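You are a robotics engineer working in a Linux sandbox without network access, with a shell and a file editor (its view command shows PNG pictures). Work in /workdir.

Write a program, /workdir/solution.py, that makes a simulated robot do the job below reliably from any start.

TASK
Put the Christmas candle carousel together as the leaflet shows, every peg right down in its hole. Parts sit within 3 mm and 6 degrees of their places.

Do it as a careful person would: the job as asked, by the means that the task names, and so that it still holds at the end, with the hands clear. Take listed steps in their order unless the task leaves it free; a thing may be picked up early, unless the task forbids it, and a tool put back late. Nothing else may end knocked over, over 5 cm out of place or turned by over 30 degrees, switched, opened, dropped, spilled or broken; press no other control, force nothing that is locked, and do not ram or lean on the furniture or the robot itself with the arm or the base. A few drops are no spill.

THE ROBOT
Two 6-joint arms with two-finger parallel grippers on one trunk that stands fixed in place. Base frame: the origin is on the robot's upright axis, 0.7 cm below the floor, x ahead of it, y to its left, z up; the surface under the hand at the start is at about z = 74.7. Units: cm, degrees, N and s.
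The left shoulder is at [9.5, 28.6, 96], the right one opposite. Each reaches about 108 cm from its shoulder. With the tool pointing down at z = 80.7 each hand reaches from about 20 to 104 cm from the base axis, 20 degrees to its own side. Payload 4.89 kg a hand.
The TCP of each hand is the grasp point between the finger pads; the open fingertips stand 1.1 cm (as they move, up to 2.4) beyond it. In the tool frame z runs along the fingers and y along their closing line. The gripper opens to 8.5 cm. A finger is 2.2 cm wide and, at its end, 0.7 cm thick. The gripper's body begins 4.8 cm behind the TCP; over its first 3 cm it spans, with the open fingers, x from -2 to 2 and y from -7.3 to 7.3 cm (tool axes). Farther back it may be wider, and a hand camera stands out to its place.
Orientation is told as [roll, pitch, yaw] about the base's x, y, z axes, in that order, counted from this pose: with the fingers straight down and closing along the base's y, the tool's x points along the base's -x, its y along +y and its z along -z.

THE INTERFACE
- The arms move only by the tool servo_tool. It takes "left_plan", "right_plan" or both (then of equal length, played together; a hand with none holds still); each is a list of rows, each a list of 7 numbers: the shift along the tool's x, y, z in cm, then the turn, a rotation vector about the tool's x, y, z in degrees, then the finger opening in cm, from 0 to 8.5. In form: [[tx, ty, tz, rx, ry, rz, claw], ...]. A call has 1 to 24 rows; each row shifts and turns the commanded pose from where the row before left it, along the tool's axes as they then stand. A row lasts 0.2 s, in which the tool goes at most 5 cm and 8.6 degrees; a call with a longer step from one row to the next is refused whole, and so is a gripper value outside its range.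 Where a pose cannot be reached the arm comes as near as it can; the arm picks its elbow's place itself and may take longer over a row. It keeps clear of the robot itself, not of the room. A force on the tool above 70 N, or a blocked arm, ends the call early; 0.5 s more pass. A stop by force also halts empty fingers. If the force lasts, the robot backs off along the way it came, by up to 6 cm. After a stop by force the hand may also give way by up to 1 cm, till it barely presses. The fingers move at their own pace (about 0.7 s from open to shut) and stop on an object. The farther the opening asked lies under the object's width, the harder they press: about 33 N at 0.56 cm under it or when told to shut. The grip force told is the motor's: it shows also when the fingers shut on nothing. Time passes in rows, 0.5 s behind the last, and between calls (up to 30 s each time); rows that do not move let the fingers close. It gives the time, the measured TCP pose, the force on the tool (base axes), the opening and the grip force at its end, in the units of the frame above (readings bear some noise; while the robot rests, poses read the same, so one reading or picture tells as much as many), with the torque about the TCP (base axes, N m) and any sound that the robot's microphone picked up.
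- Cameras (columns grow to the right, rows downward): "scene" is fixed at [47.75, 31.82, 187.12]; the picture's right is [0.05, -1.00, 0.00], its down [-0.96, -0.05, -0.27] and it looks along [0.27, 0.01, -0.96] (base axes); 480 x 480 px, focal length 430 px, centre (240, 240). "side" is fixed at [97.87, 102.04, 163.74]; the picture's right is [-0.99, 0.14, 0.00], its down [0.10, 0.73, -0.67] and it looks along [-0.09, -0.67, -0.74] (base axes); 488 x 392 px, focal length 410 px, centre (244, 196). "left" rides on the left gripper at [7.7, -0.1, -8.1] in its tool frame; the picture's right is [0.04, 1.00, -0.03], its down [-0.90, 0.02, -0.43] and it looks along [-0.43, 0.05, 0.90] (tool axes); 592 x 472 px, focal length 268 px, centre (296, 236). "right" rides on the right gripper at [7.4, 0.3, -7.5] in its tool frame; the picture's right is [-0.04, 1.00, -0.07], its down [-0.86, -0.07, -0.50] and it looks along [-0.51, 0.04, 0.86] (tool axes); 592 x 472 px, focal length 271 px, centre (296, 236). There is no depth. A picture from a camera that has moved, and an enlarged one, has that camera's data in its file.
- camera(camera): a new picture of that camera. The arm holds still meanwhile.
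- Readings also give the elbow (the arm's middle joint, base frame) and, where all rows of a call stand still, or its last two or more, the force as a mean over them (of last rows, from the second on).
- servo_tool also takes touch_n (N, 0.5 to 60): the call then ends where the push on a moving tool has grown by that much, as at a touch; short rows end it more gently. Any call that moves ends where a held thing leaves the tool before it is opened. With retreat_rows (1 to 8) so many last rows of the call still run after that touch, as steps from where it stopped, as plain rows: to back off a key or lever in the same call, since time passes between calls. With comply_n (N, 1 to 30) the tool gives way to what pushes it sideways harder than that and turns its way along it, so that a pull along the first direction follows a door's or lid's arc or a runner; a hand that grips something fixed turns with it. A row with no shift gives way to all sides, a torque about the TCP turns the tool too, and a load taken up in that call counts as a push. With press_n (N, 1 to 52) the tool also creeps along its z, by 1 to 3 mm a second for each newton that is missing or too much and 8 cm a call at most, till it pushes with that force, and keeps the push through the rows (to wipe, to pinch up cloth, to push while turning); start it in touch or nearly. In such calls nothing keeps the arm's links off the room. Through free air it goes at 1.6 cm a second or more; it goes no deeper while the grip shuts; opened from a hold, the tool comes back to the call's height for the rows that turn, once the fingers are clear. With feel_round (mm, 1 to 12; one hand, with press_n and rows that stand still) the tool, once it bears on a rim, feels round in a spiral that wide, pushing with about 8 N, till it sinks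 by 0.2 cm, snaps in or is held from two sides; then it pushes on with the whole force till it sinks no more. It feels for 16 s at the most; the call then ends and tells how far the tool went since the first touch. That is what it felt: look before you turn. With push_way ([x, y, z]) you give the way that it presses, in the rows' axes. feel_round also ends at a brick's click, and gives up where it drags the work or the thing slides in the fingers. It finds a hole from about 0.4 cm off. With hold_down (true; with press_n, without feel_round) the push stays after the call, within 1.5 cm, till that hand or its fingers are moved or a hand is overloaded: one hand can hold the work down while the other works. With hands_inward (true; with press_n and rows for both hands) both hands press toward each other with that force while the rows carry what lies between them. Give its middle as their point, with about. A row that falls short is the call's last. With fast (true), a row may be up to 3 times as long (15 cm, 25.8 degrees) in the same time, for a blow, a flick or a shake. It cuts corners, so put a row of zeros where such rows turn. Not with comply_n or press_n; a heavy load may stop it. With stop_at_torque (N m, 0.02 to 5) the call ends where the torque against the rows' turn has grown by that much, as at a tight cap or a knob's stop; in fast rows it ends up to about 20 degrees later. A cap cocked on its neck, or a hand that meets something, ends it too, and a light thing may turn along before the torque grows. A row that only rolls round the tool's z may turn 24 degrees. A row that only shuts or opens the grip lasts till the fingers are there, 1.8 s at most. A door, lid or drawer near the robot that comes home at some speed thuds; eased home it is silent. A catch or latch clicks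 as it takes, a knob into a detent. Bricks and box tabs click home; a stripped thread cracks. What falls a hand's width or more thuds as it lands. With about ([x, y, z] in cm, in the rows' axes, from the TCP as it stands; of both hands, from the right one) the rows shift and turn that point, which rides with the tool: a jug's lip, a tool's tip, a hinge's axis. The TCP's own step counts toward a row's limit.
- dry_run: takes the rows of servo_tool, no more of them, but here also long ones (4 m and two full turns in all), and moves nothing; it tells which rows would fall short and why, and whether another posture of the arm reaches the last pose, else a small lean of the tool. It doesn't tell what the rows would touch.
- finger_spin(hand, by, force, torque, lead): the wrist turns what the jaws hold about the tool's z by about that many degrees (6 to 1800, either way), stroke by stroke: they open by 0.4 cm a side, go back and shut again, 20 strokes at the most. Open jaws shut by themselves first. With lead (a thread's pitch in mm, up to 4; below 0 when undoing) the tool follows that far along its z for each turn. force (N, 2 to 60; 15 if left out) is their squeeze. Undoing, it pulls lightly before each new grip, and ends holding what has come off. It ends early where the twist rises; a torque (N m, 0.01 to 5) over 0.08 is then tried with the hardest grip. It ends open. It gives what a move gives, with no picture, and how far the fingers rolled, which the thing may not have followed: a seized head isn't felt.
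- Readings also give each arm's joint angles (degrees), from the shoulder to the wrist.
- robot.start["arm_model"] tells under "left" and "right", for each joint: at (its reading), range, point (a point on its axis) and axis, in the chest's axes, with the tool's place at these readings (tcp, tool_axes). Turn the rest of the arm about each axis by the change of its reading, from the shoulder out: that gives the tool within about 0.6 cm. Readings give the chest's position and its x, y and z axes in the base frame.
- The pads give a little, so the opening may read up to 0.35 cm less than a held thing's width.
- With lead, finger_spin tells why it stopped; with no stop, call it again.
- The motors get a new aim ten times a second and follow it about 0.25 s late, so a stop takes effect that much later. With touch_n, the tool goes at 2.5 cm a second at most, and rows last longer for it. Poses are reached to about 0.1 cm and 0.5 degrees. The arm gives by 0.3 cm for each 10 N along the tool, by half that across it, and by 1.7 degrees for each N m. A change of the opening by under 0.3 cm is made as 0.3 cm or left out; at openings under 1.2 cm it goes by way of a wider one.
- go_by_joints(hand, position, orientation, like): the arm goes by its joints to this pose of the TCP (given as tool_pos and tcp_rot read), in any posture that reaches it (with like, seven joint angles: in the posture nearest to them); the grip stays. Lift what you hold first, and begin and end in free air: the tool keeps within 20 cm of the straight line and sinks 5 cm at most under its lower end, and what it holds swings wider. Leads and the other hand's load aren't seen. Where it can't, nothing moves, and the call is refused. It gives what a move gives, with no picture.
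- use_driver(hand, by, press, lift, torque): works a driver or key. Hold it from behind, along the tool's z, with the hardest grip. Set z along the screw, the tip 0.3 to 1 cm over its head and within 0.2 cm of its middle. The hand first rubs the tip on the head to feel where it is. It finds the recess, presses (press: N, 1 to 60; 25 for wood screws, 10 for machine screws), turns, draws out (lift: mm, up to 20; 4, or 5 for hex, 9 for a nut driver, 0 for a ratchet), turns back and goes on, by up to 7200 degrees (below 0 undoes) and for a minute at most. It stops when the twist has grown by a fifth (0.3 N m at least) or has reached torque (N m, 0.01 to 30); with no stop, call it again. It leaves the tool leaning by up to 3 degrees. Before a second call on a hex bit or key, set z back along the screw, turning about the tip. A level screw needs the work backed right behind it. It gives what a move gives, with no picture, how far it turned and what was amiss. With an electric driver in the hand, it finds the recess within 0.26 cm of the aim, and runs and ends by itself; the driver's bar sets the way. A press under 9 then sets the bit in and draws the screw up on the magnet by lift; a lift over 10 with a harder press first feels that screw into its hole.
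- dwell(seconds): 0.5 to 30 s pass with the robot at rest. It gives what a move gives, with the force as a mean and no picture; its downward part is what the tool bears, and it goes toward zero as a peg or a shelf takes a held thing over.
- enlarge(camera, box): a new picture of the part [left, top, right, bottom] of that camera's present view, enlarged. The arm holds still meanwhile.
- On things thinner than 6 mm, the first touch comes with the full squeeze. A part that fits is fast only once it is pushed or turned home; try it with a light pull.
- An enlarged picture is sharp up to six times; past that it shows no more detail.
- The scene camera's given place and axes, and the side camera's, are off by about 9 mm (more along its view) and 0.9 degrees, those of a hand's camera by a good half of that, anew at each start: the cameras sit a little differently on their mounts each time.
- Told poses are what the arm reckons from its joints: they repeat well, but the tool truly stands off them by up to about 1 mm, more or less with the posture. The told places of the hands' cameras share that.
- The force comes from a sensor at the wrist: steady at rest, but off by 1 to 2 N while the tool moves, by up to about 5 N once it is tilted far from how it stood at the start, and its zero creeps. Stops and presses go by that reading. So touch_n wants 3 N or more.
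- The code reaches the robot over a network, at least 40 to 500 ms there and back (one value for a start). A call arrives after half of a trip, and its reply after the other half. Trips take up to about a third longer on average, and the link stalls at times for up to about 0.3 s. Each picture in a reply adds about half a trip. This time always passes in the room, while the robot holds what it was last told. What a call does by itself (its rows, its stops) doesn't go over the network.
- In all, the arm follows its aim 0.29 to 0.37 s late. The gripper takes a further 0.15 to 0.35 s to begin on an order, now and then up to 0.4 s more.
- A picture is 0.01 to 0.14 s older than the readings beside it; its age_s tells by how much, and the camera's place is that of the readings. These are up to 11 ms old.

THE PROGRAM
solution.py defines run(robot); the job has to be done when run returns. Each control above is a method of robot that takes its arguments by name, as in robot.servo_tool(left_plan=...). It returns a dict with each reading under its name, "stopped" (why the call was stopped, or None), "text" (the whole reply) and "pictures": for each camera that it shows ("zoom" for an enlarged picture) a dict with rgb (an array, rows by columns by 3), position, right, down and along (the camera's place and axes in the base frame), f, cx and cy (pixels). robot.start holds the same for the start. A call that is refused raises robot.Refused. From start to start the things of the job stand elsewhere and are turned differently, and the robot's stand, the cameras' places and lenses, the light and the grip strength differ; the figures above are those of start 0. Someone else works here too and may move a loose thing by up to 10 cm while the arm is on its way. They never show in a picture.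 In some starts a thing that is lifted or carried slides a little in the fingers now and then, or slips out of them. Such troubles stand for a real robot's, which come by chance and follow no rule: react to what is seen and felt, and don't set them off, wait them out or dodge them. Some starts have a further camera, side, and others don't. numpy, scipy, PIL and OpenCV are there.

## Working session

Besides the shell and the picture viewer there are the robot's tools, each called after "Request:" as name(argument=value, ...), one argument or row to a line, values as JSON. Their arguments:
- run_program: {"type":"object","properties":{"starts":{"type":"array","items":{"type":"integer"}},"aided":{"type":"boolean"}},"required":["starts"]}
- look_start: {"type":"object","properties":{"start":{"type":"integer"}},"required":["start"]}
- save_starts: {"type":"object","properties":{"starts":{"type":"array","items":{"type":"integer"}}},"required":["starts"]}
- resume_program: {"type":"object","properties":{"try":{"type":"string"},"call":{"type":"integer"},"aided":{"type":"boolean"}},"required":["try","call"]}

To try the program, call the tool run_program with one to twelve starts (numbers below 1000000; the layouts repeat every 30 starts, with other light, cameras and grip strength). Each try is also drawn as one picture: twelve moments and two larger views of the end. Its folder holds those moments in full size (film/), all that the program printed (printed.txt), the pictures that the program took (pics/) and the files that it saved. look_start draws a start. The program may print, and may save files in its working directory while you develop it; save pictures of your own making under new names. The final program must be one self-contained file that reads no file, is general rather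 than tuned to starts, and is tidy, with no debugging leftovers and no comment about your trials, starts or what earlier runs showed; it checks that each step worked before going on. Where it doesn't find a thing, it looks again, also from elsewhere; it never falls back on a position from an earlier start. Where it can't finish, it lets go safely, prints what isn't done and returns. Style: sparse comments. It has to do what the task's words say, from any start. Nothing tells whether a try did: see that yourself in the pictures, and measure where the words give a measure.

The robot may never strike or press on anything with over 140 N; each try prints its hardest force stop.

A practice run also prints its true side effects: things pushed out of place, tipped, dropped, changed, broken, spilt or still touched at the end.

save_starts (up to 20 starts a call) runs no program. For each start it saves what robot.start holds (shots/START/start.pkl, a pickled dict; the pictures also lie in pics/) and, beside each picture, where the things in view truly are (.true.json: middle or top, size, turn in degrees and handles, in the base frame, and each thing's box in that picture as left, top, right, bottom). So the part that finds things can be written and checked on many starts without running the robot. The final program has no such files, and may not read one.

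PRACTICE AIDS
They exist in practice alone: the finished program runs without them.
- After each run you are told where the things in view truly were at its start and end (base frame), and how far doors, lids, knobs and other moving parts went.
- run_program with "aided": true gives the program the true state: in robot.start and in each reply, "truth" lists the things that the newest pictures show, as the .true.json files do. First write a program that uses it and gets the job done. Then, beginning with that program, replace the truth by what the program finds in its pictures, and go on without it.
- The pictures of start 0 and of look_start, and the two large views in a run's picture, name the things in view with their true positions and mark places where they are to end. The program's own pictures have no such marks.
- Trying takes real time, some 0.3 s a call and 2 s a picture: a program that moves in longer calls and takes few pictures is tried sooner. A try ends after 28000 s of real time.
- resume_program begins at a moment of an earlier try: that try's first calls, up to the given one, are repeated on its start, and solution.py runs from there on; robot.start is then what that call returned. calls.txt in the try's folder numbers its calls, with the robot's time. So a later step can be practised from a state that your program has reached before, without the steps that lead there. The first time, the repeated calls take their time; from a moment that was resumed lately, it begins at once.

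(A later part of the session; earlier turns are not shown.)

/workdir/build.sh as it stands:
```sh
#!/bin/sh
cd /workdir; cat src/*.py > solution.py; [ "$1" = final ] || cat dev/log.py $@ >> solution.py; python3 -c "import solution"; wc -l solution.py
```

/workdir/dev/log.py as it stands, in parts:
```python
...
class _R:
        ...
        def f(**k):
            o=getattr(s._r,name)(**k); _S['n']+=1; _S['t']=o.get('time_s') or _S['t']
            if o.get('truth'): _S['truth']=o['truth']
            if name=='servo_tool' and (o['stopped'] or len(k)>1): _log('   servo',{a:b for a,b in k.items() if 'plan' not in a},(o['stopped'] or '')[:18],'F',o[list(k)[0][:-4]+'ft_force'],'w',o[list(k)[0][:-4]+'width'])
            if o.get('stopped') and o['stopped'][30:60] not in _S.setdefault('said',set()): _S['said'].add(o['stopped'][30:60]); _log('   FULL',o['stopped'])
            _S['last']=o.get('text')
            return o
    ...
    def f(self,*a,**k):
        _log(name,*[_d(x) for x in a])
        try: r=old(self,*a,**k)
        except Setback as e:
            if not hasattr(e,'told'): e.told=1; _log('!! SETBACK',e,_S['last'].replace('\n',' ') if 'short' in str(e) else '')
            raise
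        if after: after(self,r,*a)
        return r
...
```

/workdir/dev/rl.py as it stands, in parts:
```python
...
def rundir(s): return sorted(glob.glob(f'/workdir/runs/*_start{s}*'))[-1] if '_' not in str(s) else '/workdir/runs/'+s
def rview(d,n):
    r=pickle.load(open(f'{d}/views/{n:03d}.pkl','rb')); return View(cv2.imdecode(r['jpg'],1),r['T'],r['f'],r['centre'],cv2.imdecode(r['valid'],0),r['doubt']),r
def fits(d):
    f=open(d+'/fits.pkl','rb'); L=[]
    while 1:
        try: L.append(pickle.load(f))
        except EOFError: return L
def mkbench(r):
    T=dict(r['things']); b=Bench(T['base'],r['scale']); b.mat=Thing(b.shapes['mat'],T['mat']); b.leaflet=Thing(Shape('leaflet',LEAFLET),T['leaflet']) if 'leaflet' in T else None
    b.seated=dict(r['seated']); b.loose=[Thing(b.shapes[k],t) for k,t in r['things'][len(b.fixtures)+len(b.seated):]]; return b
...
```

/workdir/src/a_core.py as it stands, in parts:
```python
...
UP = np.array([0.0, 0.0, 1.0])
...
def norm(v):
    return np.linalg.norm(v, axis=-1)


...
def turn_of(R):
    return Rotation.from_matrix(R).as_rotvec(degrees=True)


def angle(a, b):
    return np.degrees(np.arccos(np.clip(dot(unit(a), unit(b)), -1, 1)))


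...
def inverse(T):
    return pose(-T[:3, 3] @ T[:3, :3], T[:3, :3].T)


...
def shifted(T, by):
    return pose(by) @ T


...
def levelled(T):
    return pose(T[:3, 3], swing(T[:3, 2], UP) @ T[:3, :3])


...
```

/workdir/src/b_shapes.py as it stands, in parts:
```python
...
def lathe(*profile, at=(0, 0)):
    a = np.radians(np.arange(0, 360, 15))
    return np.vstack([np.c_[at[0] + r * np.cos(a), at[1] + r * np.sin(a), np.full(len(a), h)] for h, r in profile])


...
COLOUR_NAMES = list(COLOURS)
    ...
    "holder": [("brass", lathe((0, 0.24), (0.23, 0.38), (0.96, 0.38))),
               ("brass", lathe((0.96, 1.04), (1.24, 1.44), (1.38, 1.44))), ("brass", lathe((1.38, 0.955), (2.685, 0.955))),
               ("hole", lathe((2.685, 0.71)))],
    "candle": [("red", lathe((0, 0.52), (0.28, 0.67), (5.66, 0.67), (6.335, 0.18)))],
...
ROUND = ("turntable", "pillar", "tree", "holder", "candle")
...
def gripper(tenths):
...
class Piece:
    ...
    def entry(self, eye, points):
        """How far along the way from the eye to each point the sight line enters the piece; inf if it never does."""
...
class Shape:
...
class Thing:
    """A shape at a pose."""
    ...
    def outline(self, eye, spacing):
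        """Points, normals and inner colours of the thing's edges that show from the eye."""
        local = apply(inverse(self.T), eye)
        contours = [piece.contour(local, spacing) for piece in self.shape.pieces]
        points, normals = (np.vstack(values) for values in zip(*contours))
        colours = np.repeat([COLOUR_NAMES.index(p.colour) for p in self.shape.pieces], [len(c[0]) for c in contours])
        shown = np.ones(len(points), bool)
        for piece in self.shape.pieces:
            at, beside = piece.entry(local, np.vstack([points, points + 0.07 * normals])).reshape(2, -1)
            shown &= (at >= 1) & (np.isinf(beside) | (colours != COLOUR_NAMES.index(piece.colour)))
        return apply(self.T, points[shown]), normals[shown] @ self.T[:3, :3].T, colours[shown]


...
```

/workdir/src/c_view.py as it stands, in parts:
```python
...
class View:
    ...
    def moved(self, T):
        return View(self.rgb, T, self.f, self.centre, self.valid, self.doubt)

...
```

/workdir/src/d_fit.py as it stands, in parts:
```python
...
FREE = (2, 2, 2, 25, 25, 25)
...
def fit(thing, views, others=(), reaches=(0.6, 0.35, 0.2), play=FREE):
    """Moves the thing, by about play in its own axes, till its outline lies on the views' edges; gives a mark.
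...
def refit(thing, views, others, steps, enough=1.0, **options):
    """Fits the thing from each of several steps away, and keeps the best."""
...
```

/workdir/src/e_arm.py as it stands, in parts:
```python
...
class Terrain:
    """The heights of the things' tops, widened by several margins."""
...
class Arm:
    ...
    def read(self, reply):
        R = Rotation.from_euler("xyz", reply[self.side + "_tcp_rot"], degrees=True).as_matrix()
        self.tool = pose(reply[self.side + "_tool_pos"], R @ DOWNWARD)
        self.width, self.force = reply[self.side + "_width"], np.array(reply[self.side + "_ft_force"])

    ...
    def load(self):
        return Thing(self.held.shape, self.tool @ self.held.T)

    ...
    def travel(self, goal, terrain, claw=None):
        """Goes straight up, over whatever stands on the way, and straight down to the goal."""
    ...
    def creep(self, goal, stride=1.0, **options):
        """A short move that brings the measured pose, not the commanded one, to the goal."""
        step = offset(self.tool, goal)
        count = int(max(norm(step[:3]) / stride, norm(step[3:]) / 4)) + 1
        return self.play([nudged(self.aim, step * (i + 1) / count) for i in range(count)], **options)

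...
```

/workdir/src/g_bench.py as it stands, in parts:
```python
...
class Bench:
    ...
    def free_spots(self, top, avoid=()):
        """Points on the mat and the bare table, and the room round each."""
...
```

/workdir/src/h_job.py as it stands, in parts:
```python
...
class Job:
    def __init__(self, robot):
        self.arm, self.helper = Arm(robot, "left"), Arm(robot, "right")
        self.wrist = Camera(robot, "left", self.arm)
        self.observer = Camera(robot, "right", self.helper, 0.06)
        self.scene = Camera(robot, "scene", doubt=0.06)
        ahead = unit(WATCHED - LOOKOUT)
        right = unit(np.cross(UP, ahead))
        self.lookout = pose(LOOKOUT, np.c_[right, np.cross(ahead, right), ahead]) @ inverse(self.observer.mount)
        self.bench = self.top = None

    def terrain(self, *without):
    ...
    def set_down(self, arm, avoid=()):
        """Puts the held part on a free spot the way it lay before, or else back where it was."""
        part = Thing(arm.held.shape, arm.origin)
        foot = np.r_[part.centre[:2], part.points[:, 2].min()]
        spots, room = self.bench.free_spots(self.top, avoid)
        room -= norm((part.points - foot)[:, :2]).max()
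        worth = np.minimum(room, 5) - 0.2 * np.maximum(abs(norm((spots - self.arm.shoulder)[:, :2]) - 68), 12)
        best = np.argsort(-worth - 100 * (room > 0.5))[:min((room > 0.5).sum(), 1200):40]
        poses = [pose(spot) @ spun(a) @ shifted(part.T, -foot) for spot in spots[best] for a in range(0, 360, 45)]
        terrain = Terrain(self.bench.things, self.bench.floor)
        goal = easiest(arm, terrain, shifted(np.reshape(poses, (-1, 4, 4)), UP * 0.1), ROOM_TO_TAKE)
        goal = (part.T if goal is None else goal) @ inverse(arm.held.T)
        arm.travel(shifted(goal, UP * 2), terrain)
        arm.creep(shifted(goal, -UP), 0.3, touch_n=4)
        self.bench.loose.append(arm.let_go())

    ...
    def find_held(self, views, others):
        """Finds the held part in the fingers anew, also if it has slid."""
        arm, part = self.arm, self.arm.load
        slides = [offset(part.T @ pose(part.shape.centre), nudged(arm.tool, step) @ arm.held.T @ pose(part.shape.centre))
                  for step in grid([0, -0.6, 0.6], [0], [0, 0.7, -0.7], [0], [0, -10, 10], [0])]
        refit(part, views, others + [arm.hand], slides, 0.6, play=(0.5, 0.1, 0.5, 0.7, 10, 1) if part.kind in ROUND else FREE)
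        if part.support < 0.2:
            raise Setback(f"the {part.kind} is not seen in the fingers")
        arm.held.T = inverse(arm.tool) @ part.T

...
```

View /workdir/v/b.png

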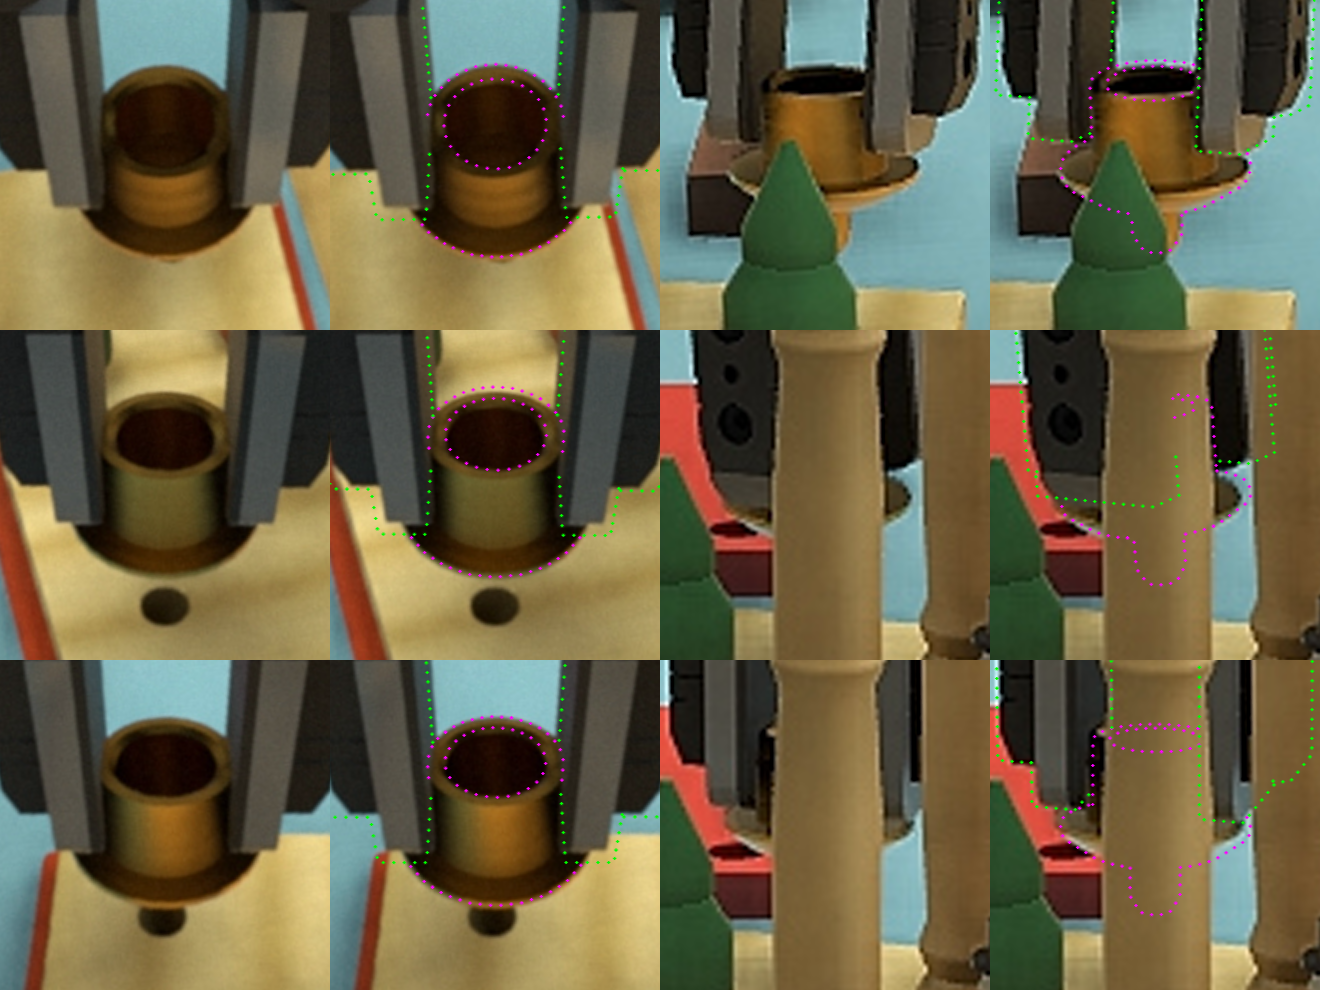

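View /workdir/v/a.png

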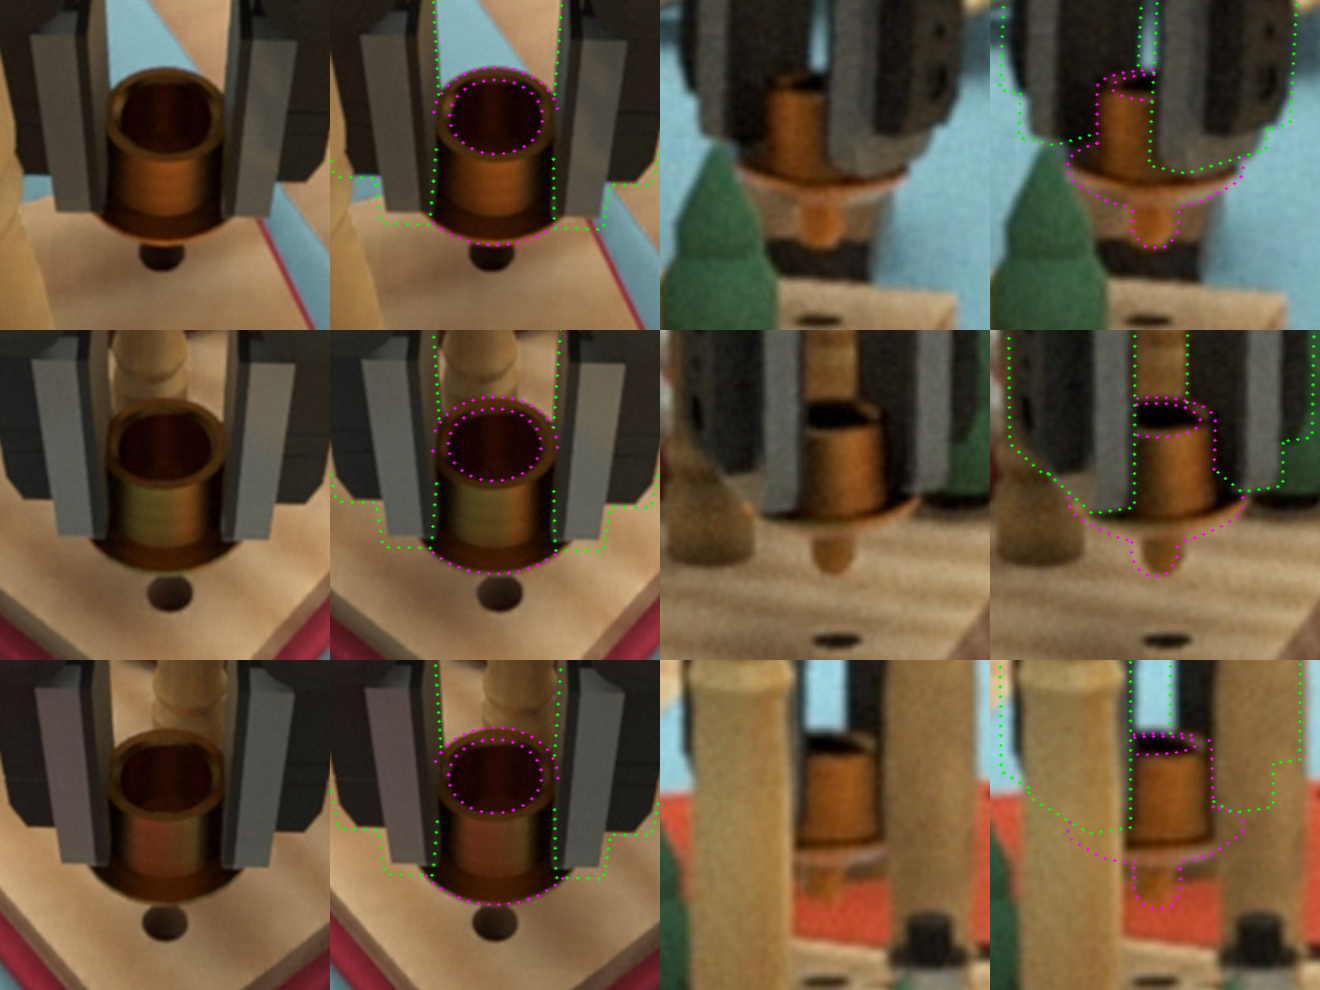

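```bash
cd /workdir && cat dev/param.py; ls runs
```

```text
from common import *
def sd(view,P,U):
    q=view.project(P); ring=q[cv2.convexHull(q.astype('f4'),returnPoints=False)[:,0]]
    e=np.roll(ring,-1,0)-ring; ok=norm(e)>1e-3; n=unit(np.c_[e[:,1],-e[:,0]])[ok]
    return (U@n.T-(ring[ok]*n).sum(1)).max(1)
def pfit(make,p,items,reaches=(.5,.4,.3,.2,.15,.15),prior=.5):
    """items: [T,k,views,others]"""
    p=np.array(p,float); n=len(p)
    for reach in reaches:
        H=np.eye(n)/prior**2; g=np.zeros(n); back=[]
        for it in items:
            T,k,views,others=it; th=Thing(Shape('x',make(*p),k),T); obs=[]; W=[]
            for v in views:
                X,N,C=shown_outline(th,v,others)
                if len(X)<6: continue
                o,c=edge_offsets(v,X,N,C,reach); U=v.project(X)
                ids=np.argmin([abs(sd(v,apply(T,pc.points),U))+(COLOUR_NAMES.index(pc.colour)!=C) for pc in th.shape.pieces],0); Y=v.project(X+o[:,None]*N); px=norm(X-v.eye).mean()/v.f
                for i in set(ids): obs.append((v,i,Y[ids==i],px)); W.append(c[ids==i]/np.hypot(.04,px/2)**2)
            W=np.concatenate(W)
            def res(x):
                P=make(*(p+x[:n])); Tn=nudged(T,x[n:]); return np.concatenate([sd(v,apply(Tn,P[i][1]*k),Y)*px for v,i,Y,px in obs])
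            r=res(np.zeros(n+6)); J=np.array([(res(e*.01)-r)/.01 for e in np.eye(n+6)]).T
            w=W/(1+(r/(reach/2))**2)**2; A=(J.T*w)@J; b=-(J.T*w)@r; D=np.linalg.inv(A[n:,n:]+np.diag([1,1,1,.05,.05,.05]))
            H+=A[:n,:n]-A[:n,n:]@D@A[n:,:n]; g+=b[:n]-A[:n,n:]@D@b[n:]; back.append((D,b[n:],A[n:,:n]))
        dp=np.linalg.solve(H,g); p+=dp
        for it,(D,b,A) in zip(items,back): it[0]=nudged(it[0],D@(b-A@dp))
    return p
def fan(hr,hh,kr,k1,k2,kt,r0,w0,r1,w1,r2,w2,th,pitch,hb):
    Bl=np.array([[1.3,w0,0],[r1,w1,0],[r2,w2,0],[r2,-w2,0],[r1,-w1,0],[1.3,-w0,0]])
    return [("red", lathe((0,hr),(hh,hr))),("brass",lathe((hh,kr),(k1,kr),(k2,kt))),*(("wood",(np.vstack([Bl-UP*th,Bl+UP*th])@turn([pitch*10,0,0]).T+UP*hb)@turn(UP*a).T) for a in range(0,360,36))]
def roof(a,h,kr,k1,k2,kt,r0,r1,d): return [("red",slab(a,a,0,h)),("wood",lathe((h,kr),(k1,kr),(k2,kt))),("hole",lathe((k2,r0))),*(("hole",lathe((h,r1),at=x)) for x in fourfold(d,d))]
def base(a,h,b,h2,r0,r1,d1,d2,d3): return [("red",slab(a,a,-h,-h2)),("wood",slab(b,b,-h2,0)),("hole",lathe((0,r0))),*(("hole",lathe((0,r1),at=x)) for x in fourfold(d1,d1)+fourfold(d2,0)+fourfold(d3,d3))]
def mat(a,b,t,x,l,w,h,pitch,bx,by,bl,bw,hx):
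    return [("blue",slab(a,b,-t,0)),*(("brown",slab(l,w,0,h)+[x,pitch*j,0]) for j in (-1.5,-.5,.5,1.5)),("brown",slab(bl,bw,0,h)+[bx,by,0]),*(("hole",lathe((h,.43),at=(x+hx*i,pitch*j))) for i in (-1.5,-.5,.5,1.5) for j in (.5,1.5))]
def leaf(a,d,h): return [("white",np.array([[x,y+t,z] for x in (-a,a) for y,z in ((0,0),(-d,h)) for t in (0,-.2)]))]
if __name__=='__main__':
    F,R,Bs=[],[],[]
    for s in (60,61,62,63,68,73,75):
        d,V,B,k=prep(s); tr={NAMES[t['name']]:t for t in d['start']['truth']}
        cal=[mk(o) for o in d['out'] if o['tag']=='cal']; cal=[v.moved(nudged(v.T,d['e'])) for v in cal]
        if s<63: Bs.append([B,tr['base']['size'][0]/19,cal[3:],[]])
        for n,L in (('fan',F),('roof',R)):
            t=tr[n]; sh=Shape(n,SHAPES[n],k); th=Thing(sh,pose(t['centre']-sh.centre,turn(UP*t['yaw']))); q=fit(th,V,reaches=(1,.6,.4,.2)); print(s,n,'%.2f'%q,th.centre-t['centre'],np.array(t['size'])/k); L.append([th.T,k,V[:2]+V[3:4],[]])
        if s==60:
            it=[pose([78.81,32.82,75.9],turn(UP*48.7)),k,V,[Thing(Shape('base',SHAPES['base'],k),B)]]
            print('mat',pfit(mat,[42.1,13.4,1.1,-26.5,12,1.3,1.15,6.72,16.6,-8.6,2.4,1.4,6.72],[it],(1,.8,.5,.3,.2,.2)),it[0][:3,3],turn_of(it[0][:3,:3]))
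            it2=[pose([78.81,32.82,75.15],turn(UP*48.7))@pose([-31.6,-22.9,.2],turn(UP*-4.5)),1,V,[]]
            print('leaf',pfit(leaf,[21,15,26],[it2],(1,.8,.5,.3,.2,.2)),offset(it[0],it2[0]))
    print('base',pfit(base,[9.5,1.92,9.02,1.25,.5,.41,3.835,7.2,7.01],Bs).round(3).tolist())
    print('roof',pfit(roof,[4.99,.96,1.34,2.35,2.49,1.2,.35,.48,3.835],R))
    print('fan',pfit(fan,[1.44,2.8,.75,4.1,4.8,.15,1.3,.3,8.5,1.85,9.4,.8,.08,3.5,1.4],F))
003_start5
004_start5
005_start5
006_start60
006_start76
006_start80
007_start61
007_start62
007_start63
007_start68
007_start69
007_start70
007_start73
007_start74
007_start75
007_start82
007_start84
007_start87
008_start103
008_start105
008_start91
008_start93
009_start105
009_start91
010_start70
010_start80
011_start70
011_start80
012_start60
012_start73
013_start60
013_start73
014_start60
014_start76
014_start80
014_start82
```

```bash
cd /workdir && R=2 S=420 python3 dev/zoomfit.py 60 275 293 228
```

```text
(no output)
```

View /workdir/v/a.png

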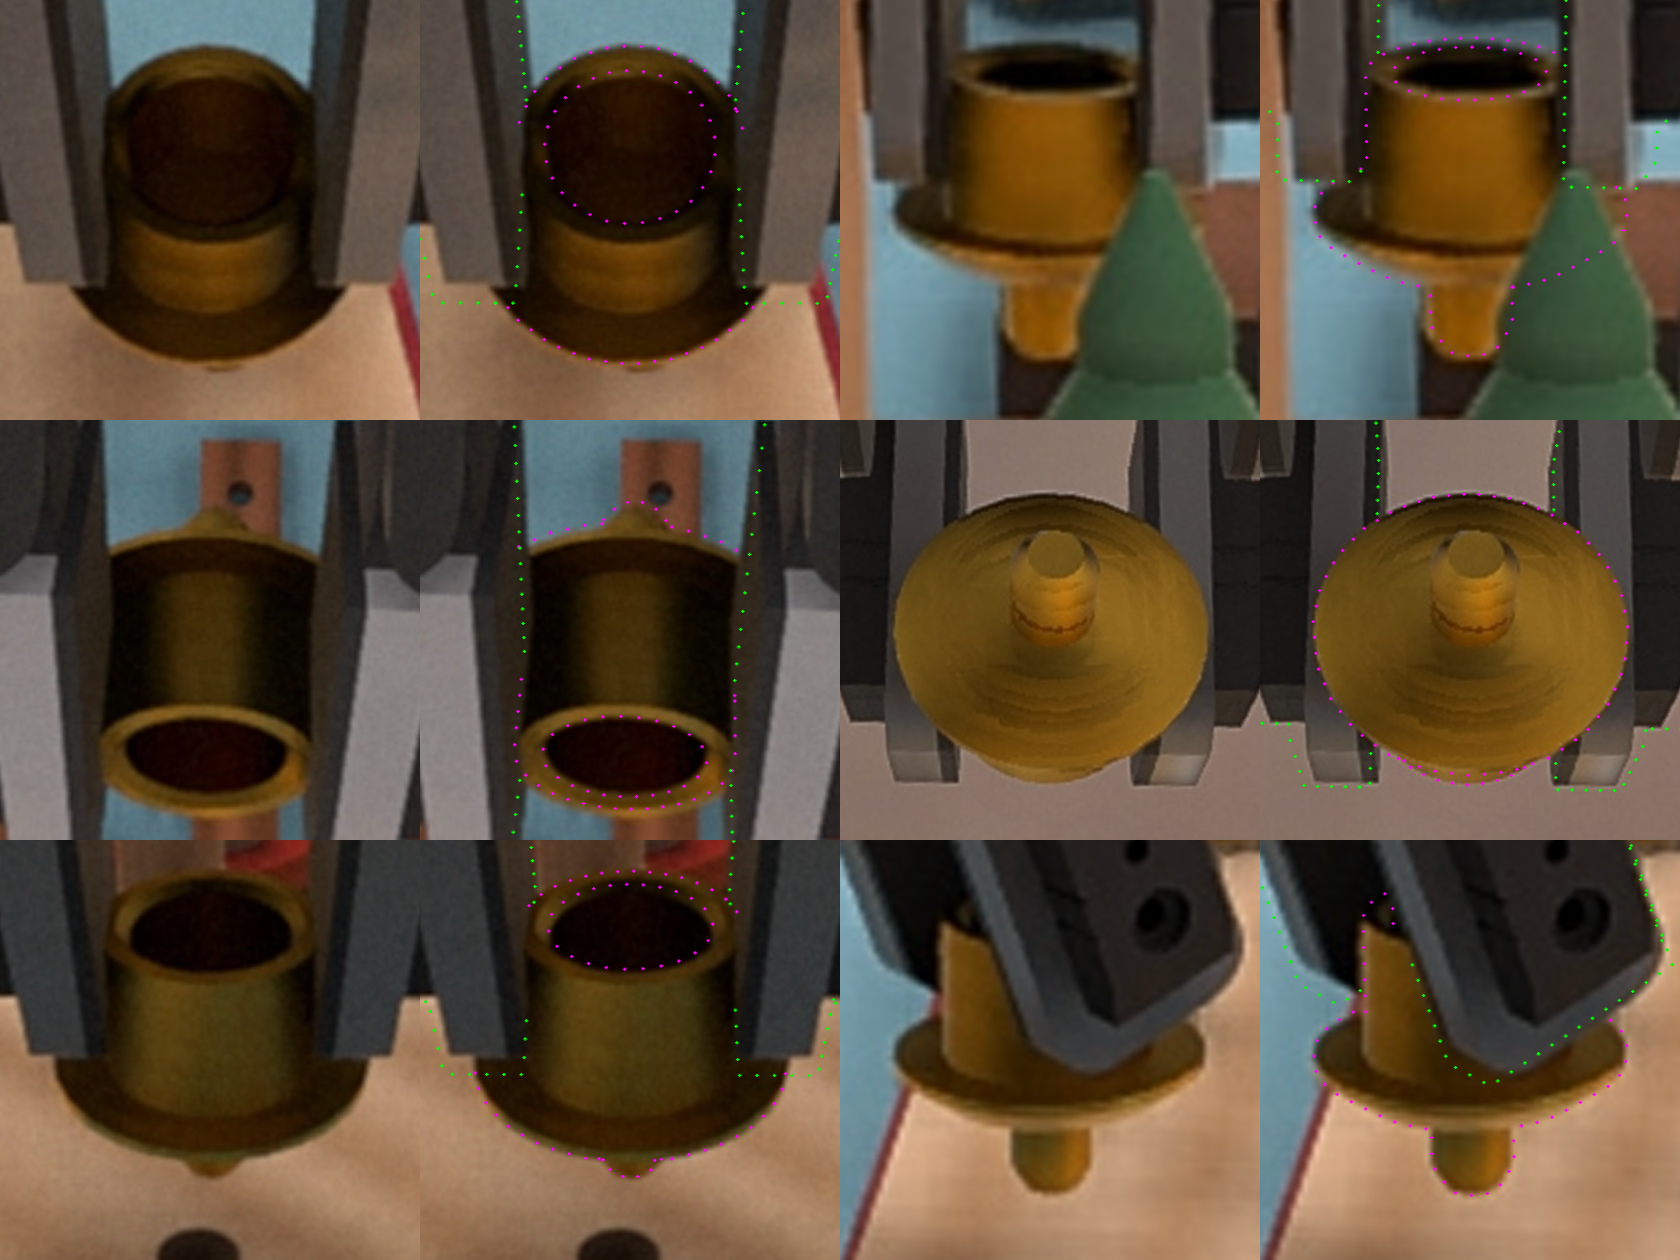

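```bash
cd /workdir && python3 - <<'E'
import re
p='src/b_shapes.py'; s=open(p).read()
s=s.replace("""        shown = np.ones(len(points), bool)
        for piece in self.shape.pieces:
            at, beside = piece.entry(local, np.vstack([points, points + 0.07 * normals])).reshape(2, -1)
""","""        shown = np.ones(len(points), bool)
        probes = points + np.outer(colours == COLOUR_NAMES.index("hole"), UP * 0.15)
        for piece in self.shape.pieces:
            at, beside = piece.entry(local, np.vstack([probes, probes + 0.07 * normals])).reshape(2, -1)
""")
open(p,'w').write(s)
E
cat > /tmp/b.py <<'E'
import sys; sys.path.insert(0,'/workdir/dev')
from rl import *
items=[]
for s in (60,76,82):
    d=rundir(s)
    for call,who,kind,T,ids,Ts in fits(d):
        if kind=='holder' and (who=='find_held' or who=='take' and len(ids)==3):
            V=[]
            for n,VT in zip(ids,Ts):
                v,r=rview(d,n); V.append(v.moved(VT))
            b=mkbench(r); hand=Thing(gripper(round(r['width']*10)),r['tool'])
            if who=='take':
                if angle(T[:3,2],UP)>10: continue
                others=[t for t in b.things if not(t.kind=='holder' and norm(t.T[:3,3]-T[:3,3])<1)]; items.append((who,levelled(T),V,others,b.scale,r['tool'],s))
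            else: items.append((who,r['tool']@r['held'][1],V,b.things+[hand],b.scale,r['tool'],s))
def ev(top=2.685,rc=.955,hd=0,hr=.71,dl=1.24,dh=1.38,dr=1.44,play=FREE):
    P=[("brass", lathe((0, 0.24), (0.23, 0.38), (0.96, 0.38))),("brass", lathe((0.96, 1.04), (dl, dr), (dh, dr))), ("brass", lathe((dh, rc), (top, rc))),("hole", lathe((top-hd, hr)))]
    out={'take':[],'find_held':[]}
    for who,T,V,others,k,tool,s in items:
        t=Thing(Shape('holder',P,k),T); fit(t,V,others,play=play if who=='take' else (0.5, 0.1, 0.5, 0.7, 10, 1))
        out[who].append(np.r_[(t.T[:3,3]-T[:3,3])@tool[:3,:3], turn_of(t.T[:3,:3]@T[:3,:3].T)@tool[:3,:3],t.support])
    for w in out: print('  ',w,np.mean(out[w],0).round(3),np.std(out[w],0)[:5])
for k in [{},dict(hd=.06),dict(hd=.1),dict(hd=.13),dict(hd=.1,hr=.73),dict(hd=.1,dl=1.3),dict(hd=.1,top=2.65)]:
    print(k); ev(**k)
E
python3 /tmp/b.py
```

```text
{}
   take [ 0.    0.   -0.    0.43 -1.2   0.03  0.79] [0.   0.   0.   0.44 0.61]
   find_held [-0.1   0.01  0.02  0.05 -1.69 -0.01  0.7 ] [0.13 0.03 0.08 0.07 2.08]
{'hd': 0.06}
   take [ 0.02  0.01 -0.01  0.21 -0.75  0.03  0.82] [0.01 0.01 0.01 0.39 0.55]
   find_held [-0.02  0.01 -0.    0.06 -0.11 -0.01  0.71] [0.12 0.03 0.08 0.09 2.81]
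{'hd': 0.1}
   take [ 0.03  0.01 -0.03  0.1  -0.46  0.02  0.83] [0.01 0.01 0.01 0.39 0.56]
   find_held [ 0.03  0.01 -0.04  0.06  0.68 -0.01  0.73] [0.14 0.03 0.09 0.08 3.82]
{'hd': 0.13}
   take [ 0.04  0.01 -0.05  0.04 -0.22  0.02  0.84] [0.01 0.01 0.01 0.43 0.69]
   find_held [ 0.05  0.01 -0.06  0.06  1.24 -0.01  0.73] [0.15 0.03 0.09 0.08 4.32]
{'hd': 0.1, 'hr': 0.73}
   take [ 0.04  0.01 -0.03 -0.1  -0.01  0.    0.83] [0.01 0.01 0.01 0.4  0.67]
   find_held [ 0.05  0.01 -0.03  0.08  1.41 -0.01  0.72] [0.14 0.03 0.08 0.06 3.96]
{'hd': 0.1, 'dl': 1.3}
   take [ 0.04  0.01 -0.03 -0.02 -0.23  0.01  0.86] [0.02 0.01 0.01 0.4  0.55]
   find_held [ 0.06  0.01 -0.05  0.06  1.05 -0.01  0.75] [0.14 0.03 0.08 0.07 3.46]
{'hd': 0.1, 'top': 2.65}
   take [ 0.03  0.   -0.06  0.11 -0.34  0.02  0.84] [0.02 0.01 0.01 0.44 0.64]
   find_held [ 0.05  0.   -0.08  0.07  0.95 -0.01  0.74] [0.14 0.03 0.08 0.07 3.83]
```

```bash
cd /workdir && sed -i '/^for k in \[{}/,$d' /tmp/b.py && sed -i 's/(0.5, 0.1, 0.5, 0.7, 10, 1))/PL)/' /tmp/b.py && cat >> /tmp/b.py <<'E'
PL=(0.5, 0.1, 0.5, 0.7, 10, 1)
for k in [dict(hd=.1,dl=1.33),dict(hd=.1,dl=1.3,dh=1.34),dict(hd=.1,dl=1.3,dr=1.46),dict(hd=.1,dl=1.3,dr=1.42),dict(hd=.1,dl=1.3,rc=.97),dict(hd=.1,dl=1.3,rc=.94)]:
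    print(k); ev(**k)
for PL in [(0.1,0.1,0.1,.5,.7,1),(0.05,0.05,0.03,.5,.5,1)]:
    print(PL); ev(hd=.1,dl=1.3)
E
python3 /tmp/b.py
```

```text
{'hd': 0.1, 'dl': 1.33}
   take [ 0.04  0.01 -0.03 -0.15 -0.13  0.01  0.87] [0.02 0.01 0.01 0.4  0.5 ]
   find_held [ 0.08  0.01 -0.06  0.06  1.16 -0.01  0.75] [0.14 0.03 0.08 0.07 3.27]
{'hd': 0.1, 'dl': 1.3, 'dh': 1.34}
   take [ 0.03  0.01 -0.04 -0.02 -0.4   0.02  0.87] [0.02 0.01 0.01 0.34 0.45]
   find_held [ 0.06  0.01 -0.05  0.05  1.07 -0.01  0.74] [0.14 0.03 0.07 0.07 3.35]
{'hd': 0.1, 'dl': 1.3, 'dr': 1.46}
   take [ 0.02  0.01 -0.03  0.05 -0.53  0.02  0.82] [0.02 0.02 0.01 0.5  0.67]
   find_held [ 0.03  0.01 -0.04  0.05  0.74 -0.01  0.74] [0.14 0.03 0.08 0.07 3.92]
{'hd': 0.1, 'dl': 1.3, 'dr': 1.42}
   take [ 0.04  0.01 -0.03 -0.02 -0.22  0.01  0.88] [0.02 0.01 0.01 0.35 0.48]
   find_held [ 0.09  0.01 -0.06  0.06  1.29 -0.01  0.75] [0.13 0.03 0.07 0.07 3.02]
{'hd': 0.1, 'dl': 1.3, 'rc': 0.97}
   take [ 0.04  0.01 -0.02 -0.05 -0.21  0.01  0.86] [0.01 0.01 0.01 0.37 0.55]
   find_held [ 0.06  0.01 -0.04  0.05  1.18 -0.01  0.74] [0.14 0.03 0.08 0.08 3.75]
{'hd': 0.1, 'dl': 1.3, 'rc': 0.94}
   take [ 0.04  0.01 -0.04 -0.06 -0.31  0.01  0.86] [0.02 0.01 0.01 0.42 0.57]
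   find_held [ 0.06  0.01 -0.06  0.07  0.99 -0.01  0.75] [0.13 0.03 0.07 0.07 3.  ]
(0.1, 0.1, 0.1, 0.5, 0.7, 1)
   take [ 0.04  0.01 -0.03 -0.02 -0.23  0.01  0.86] [0.02 0.01 0.01 0.4  0.55]
   find_held [-0.01  0.01 -0.01  0.04  0.12 -0.    0.72] [0.04 0.03 0.04 0.06 0.17]
(0.05, 0.05, 0.03, 0.5, 0.5, 1)
   take [ 0.04  0.01 -0.03 -0.02 -0.23  0.01  0.86] [0.02 0.01 0.01 0.4  0.55]
   find_held [-0.01  0.   -0.    0.05  0.1  -0.01  0.72] [0.02 0.02 0.01 0.11 0.11]
```

```bash
cd /workdir && python3 - <<'E'
def sub(p,a,b):
    s=open(p).read(); assert s.count(a)==1,(p,a,s.count(a)); open(p,'w').write(s.replace(a,b))
sub('src/b_shapes.py','''lathe((0.96, 1.04), (1.24, 1.44), (1.38, 1.44))), ("brass", lathe((1.38, 0.955), (2.685, 0.955))),
               ("hole", lathe((2.685, 0.71)))]''','''lathe((0.96, 1.04), (1.31, 1.43), (1.36, 1.43))), ("brass", lathe((1.36, 0.955), (2.685, 0.955))),
               ("hole", lathe((2.59, 0.71)))]''')
p='src/h_job.py'
sub(p,'''        arm, part = self.arm, self.arm.load
        slides =''','''        arm, others = self.arm, others + [self.arm.hand]
        part, steady = arm.load, arm.load
        slides =''')
sub(p,'''        refit(part, views, others + [arm.hand], slides, 0.6, play=(0.5, 0.1, 0.5, 0.7, 10, 1) if part.kind in ROUND else FREE)
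''','''        refit(part, views, others, slides, 0.6, play=(0.5, 0.1, 0.5, 0.7, 10, 1) if part.kind in ROUND else FREE)
        fit(steady, views, others, (0.25, 0.2), (0.1, 0.1, 0.1, 0.5, 0.7, 0.5))
        if steady.support > part.support - 0.12 and norm(steady.centre - arm.load.centre) < 0.2:
            part = steady
''')
sub(p,'''        spots, room = self.bench.free_spots(self.top, avoid)
        room -= norm((part.points - foot)[:, :2]).max()
''','''        spots, room = self.bench.free_spots(self.top, [*avoid, *self.bad_spots])
        room = np.minimum(room - norm((part.points - foot)[:, :2]).max(), norm((spots - self.lookout[:3, 3])[:, :2]) - 22)
''')
sub(p,'''        terrain = Terrain(self.bench.things, self.bench.floor)
''','''        terrain = Terrain(self.bench.things + [a.hand for a in (self.arm, self.helper) if a is not arm], self.bench.floor)
''')
sub(p,'''        goal = (part.T if goal is None else goal) @ inverse(arm.held.T)
        arm.travel(shifted(goal, UP * 2), terrain)
        arm.creep(shifted(goal, -UP), 0.3, touch_n=4)
''','''        part.T = part.T if goal is None else goal
        self.bad_spots.append(part)
        arm.travel(shifted(part.T @ inverse(arm.held.T), UP * 2), terrain)
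        arm.creep(shifted(arm.tool, -UP * 3), 0.3, touch_n=4)
        self.bad_spots.pop()
''')
sub(p,'''        self.bench = self.top = None
''','''        self.bench, self.top, self.bad_spots = None, None, []
''')
E
cat > dev/ed.py <<'E'
def sub(p,a,b):
    p='/workdir/src/'+[f for f in __import__('os').listdir('/workdir/src') if f.startswith(p)][0]
    s=open(p).read(); assert s.count(a)==1,(p,a,s.count(a)); open(p,'w').write(s.replace(a,b))
E
./build.sh
```

```text
1615 solution.py
```

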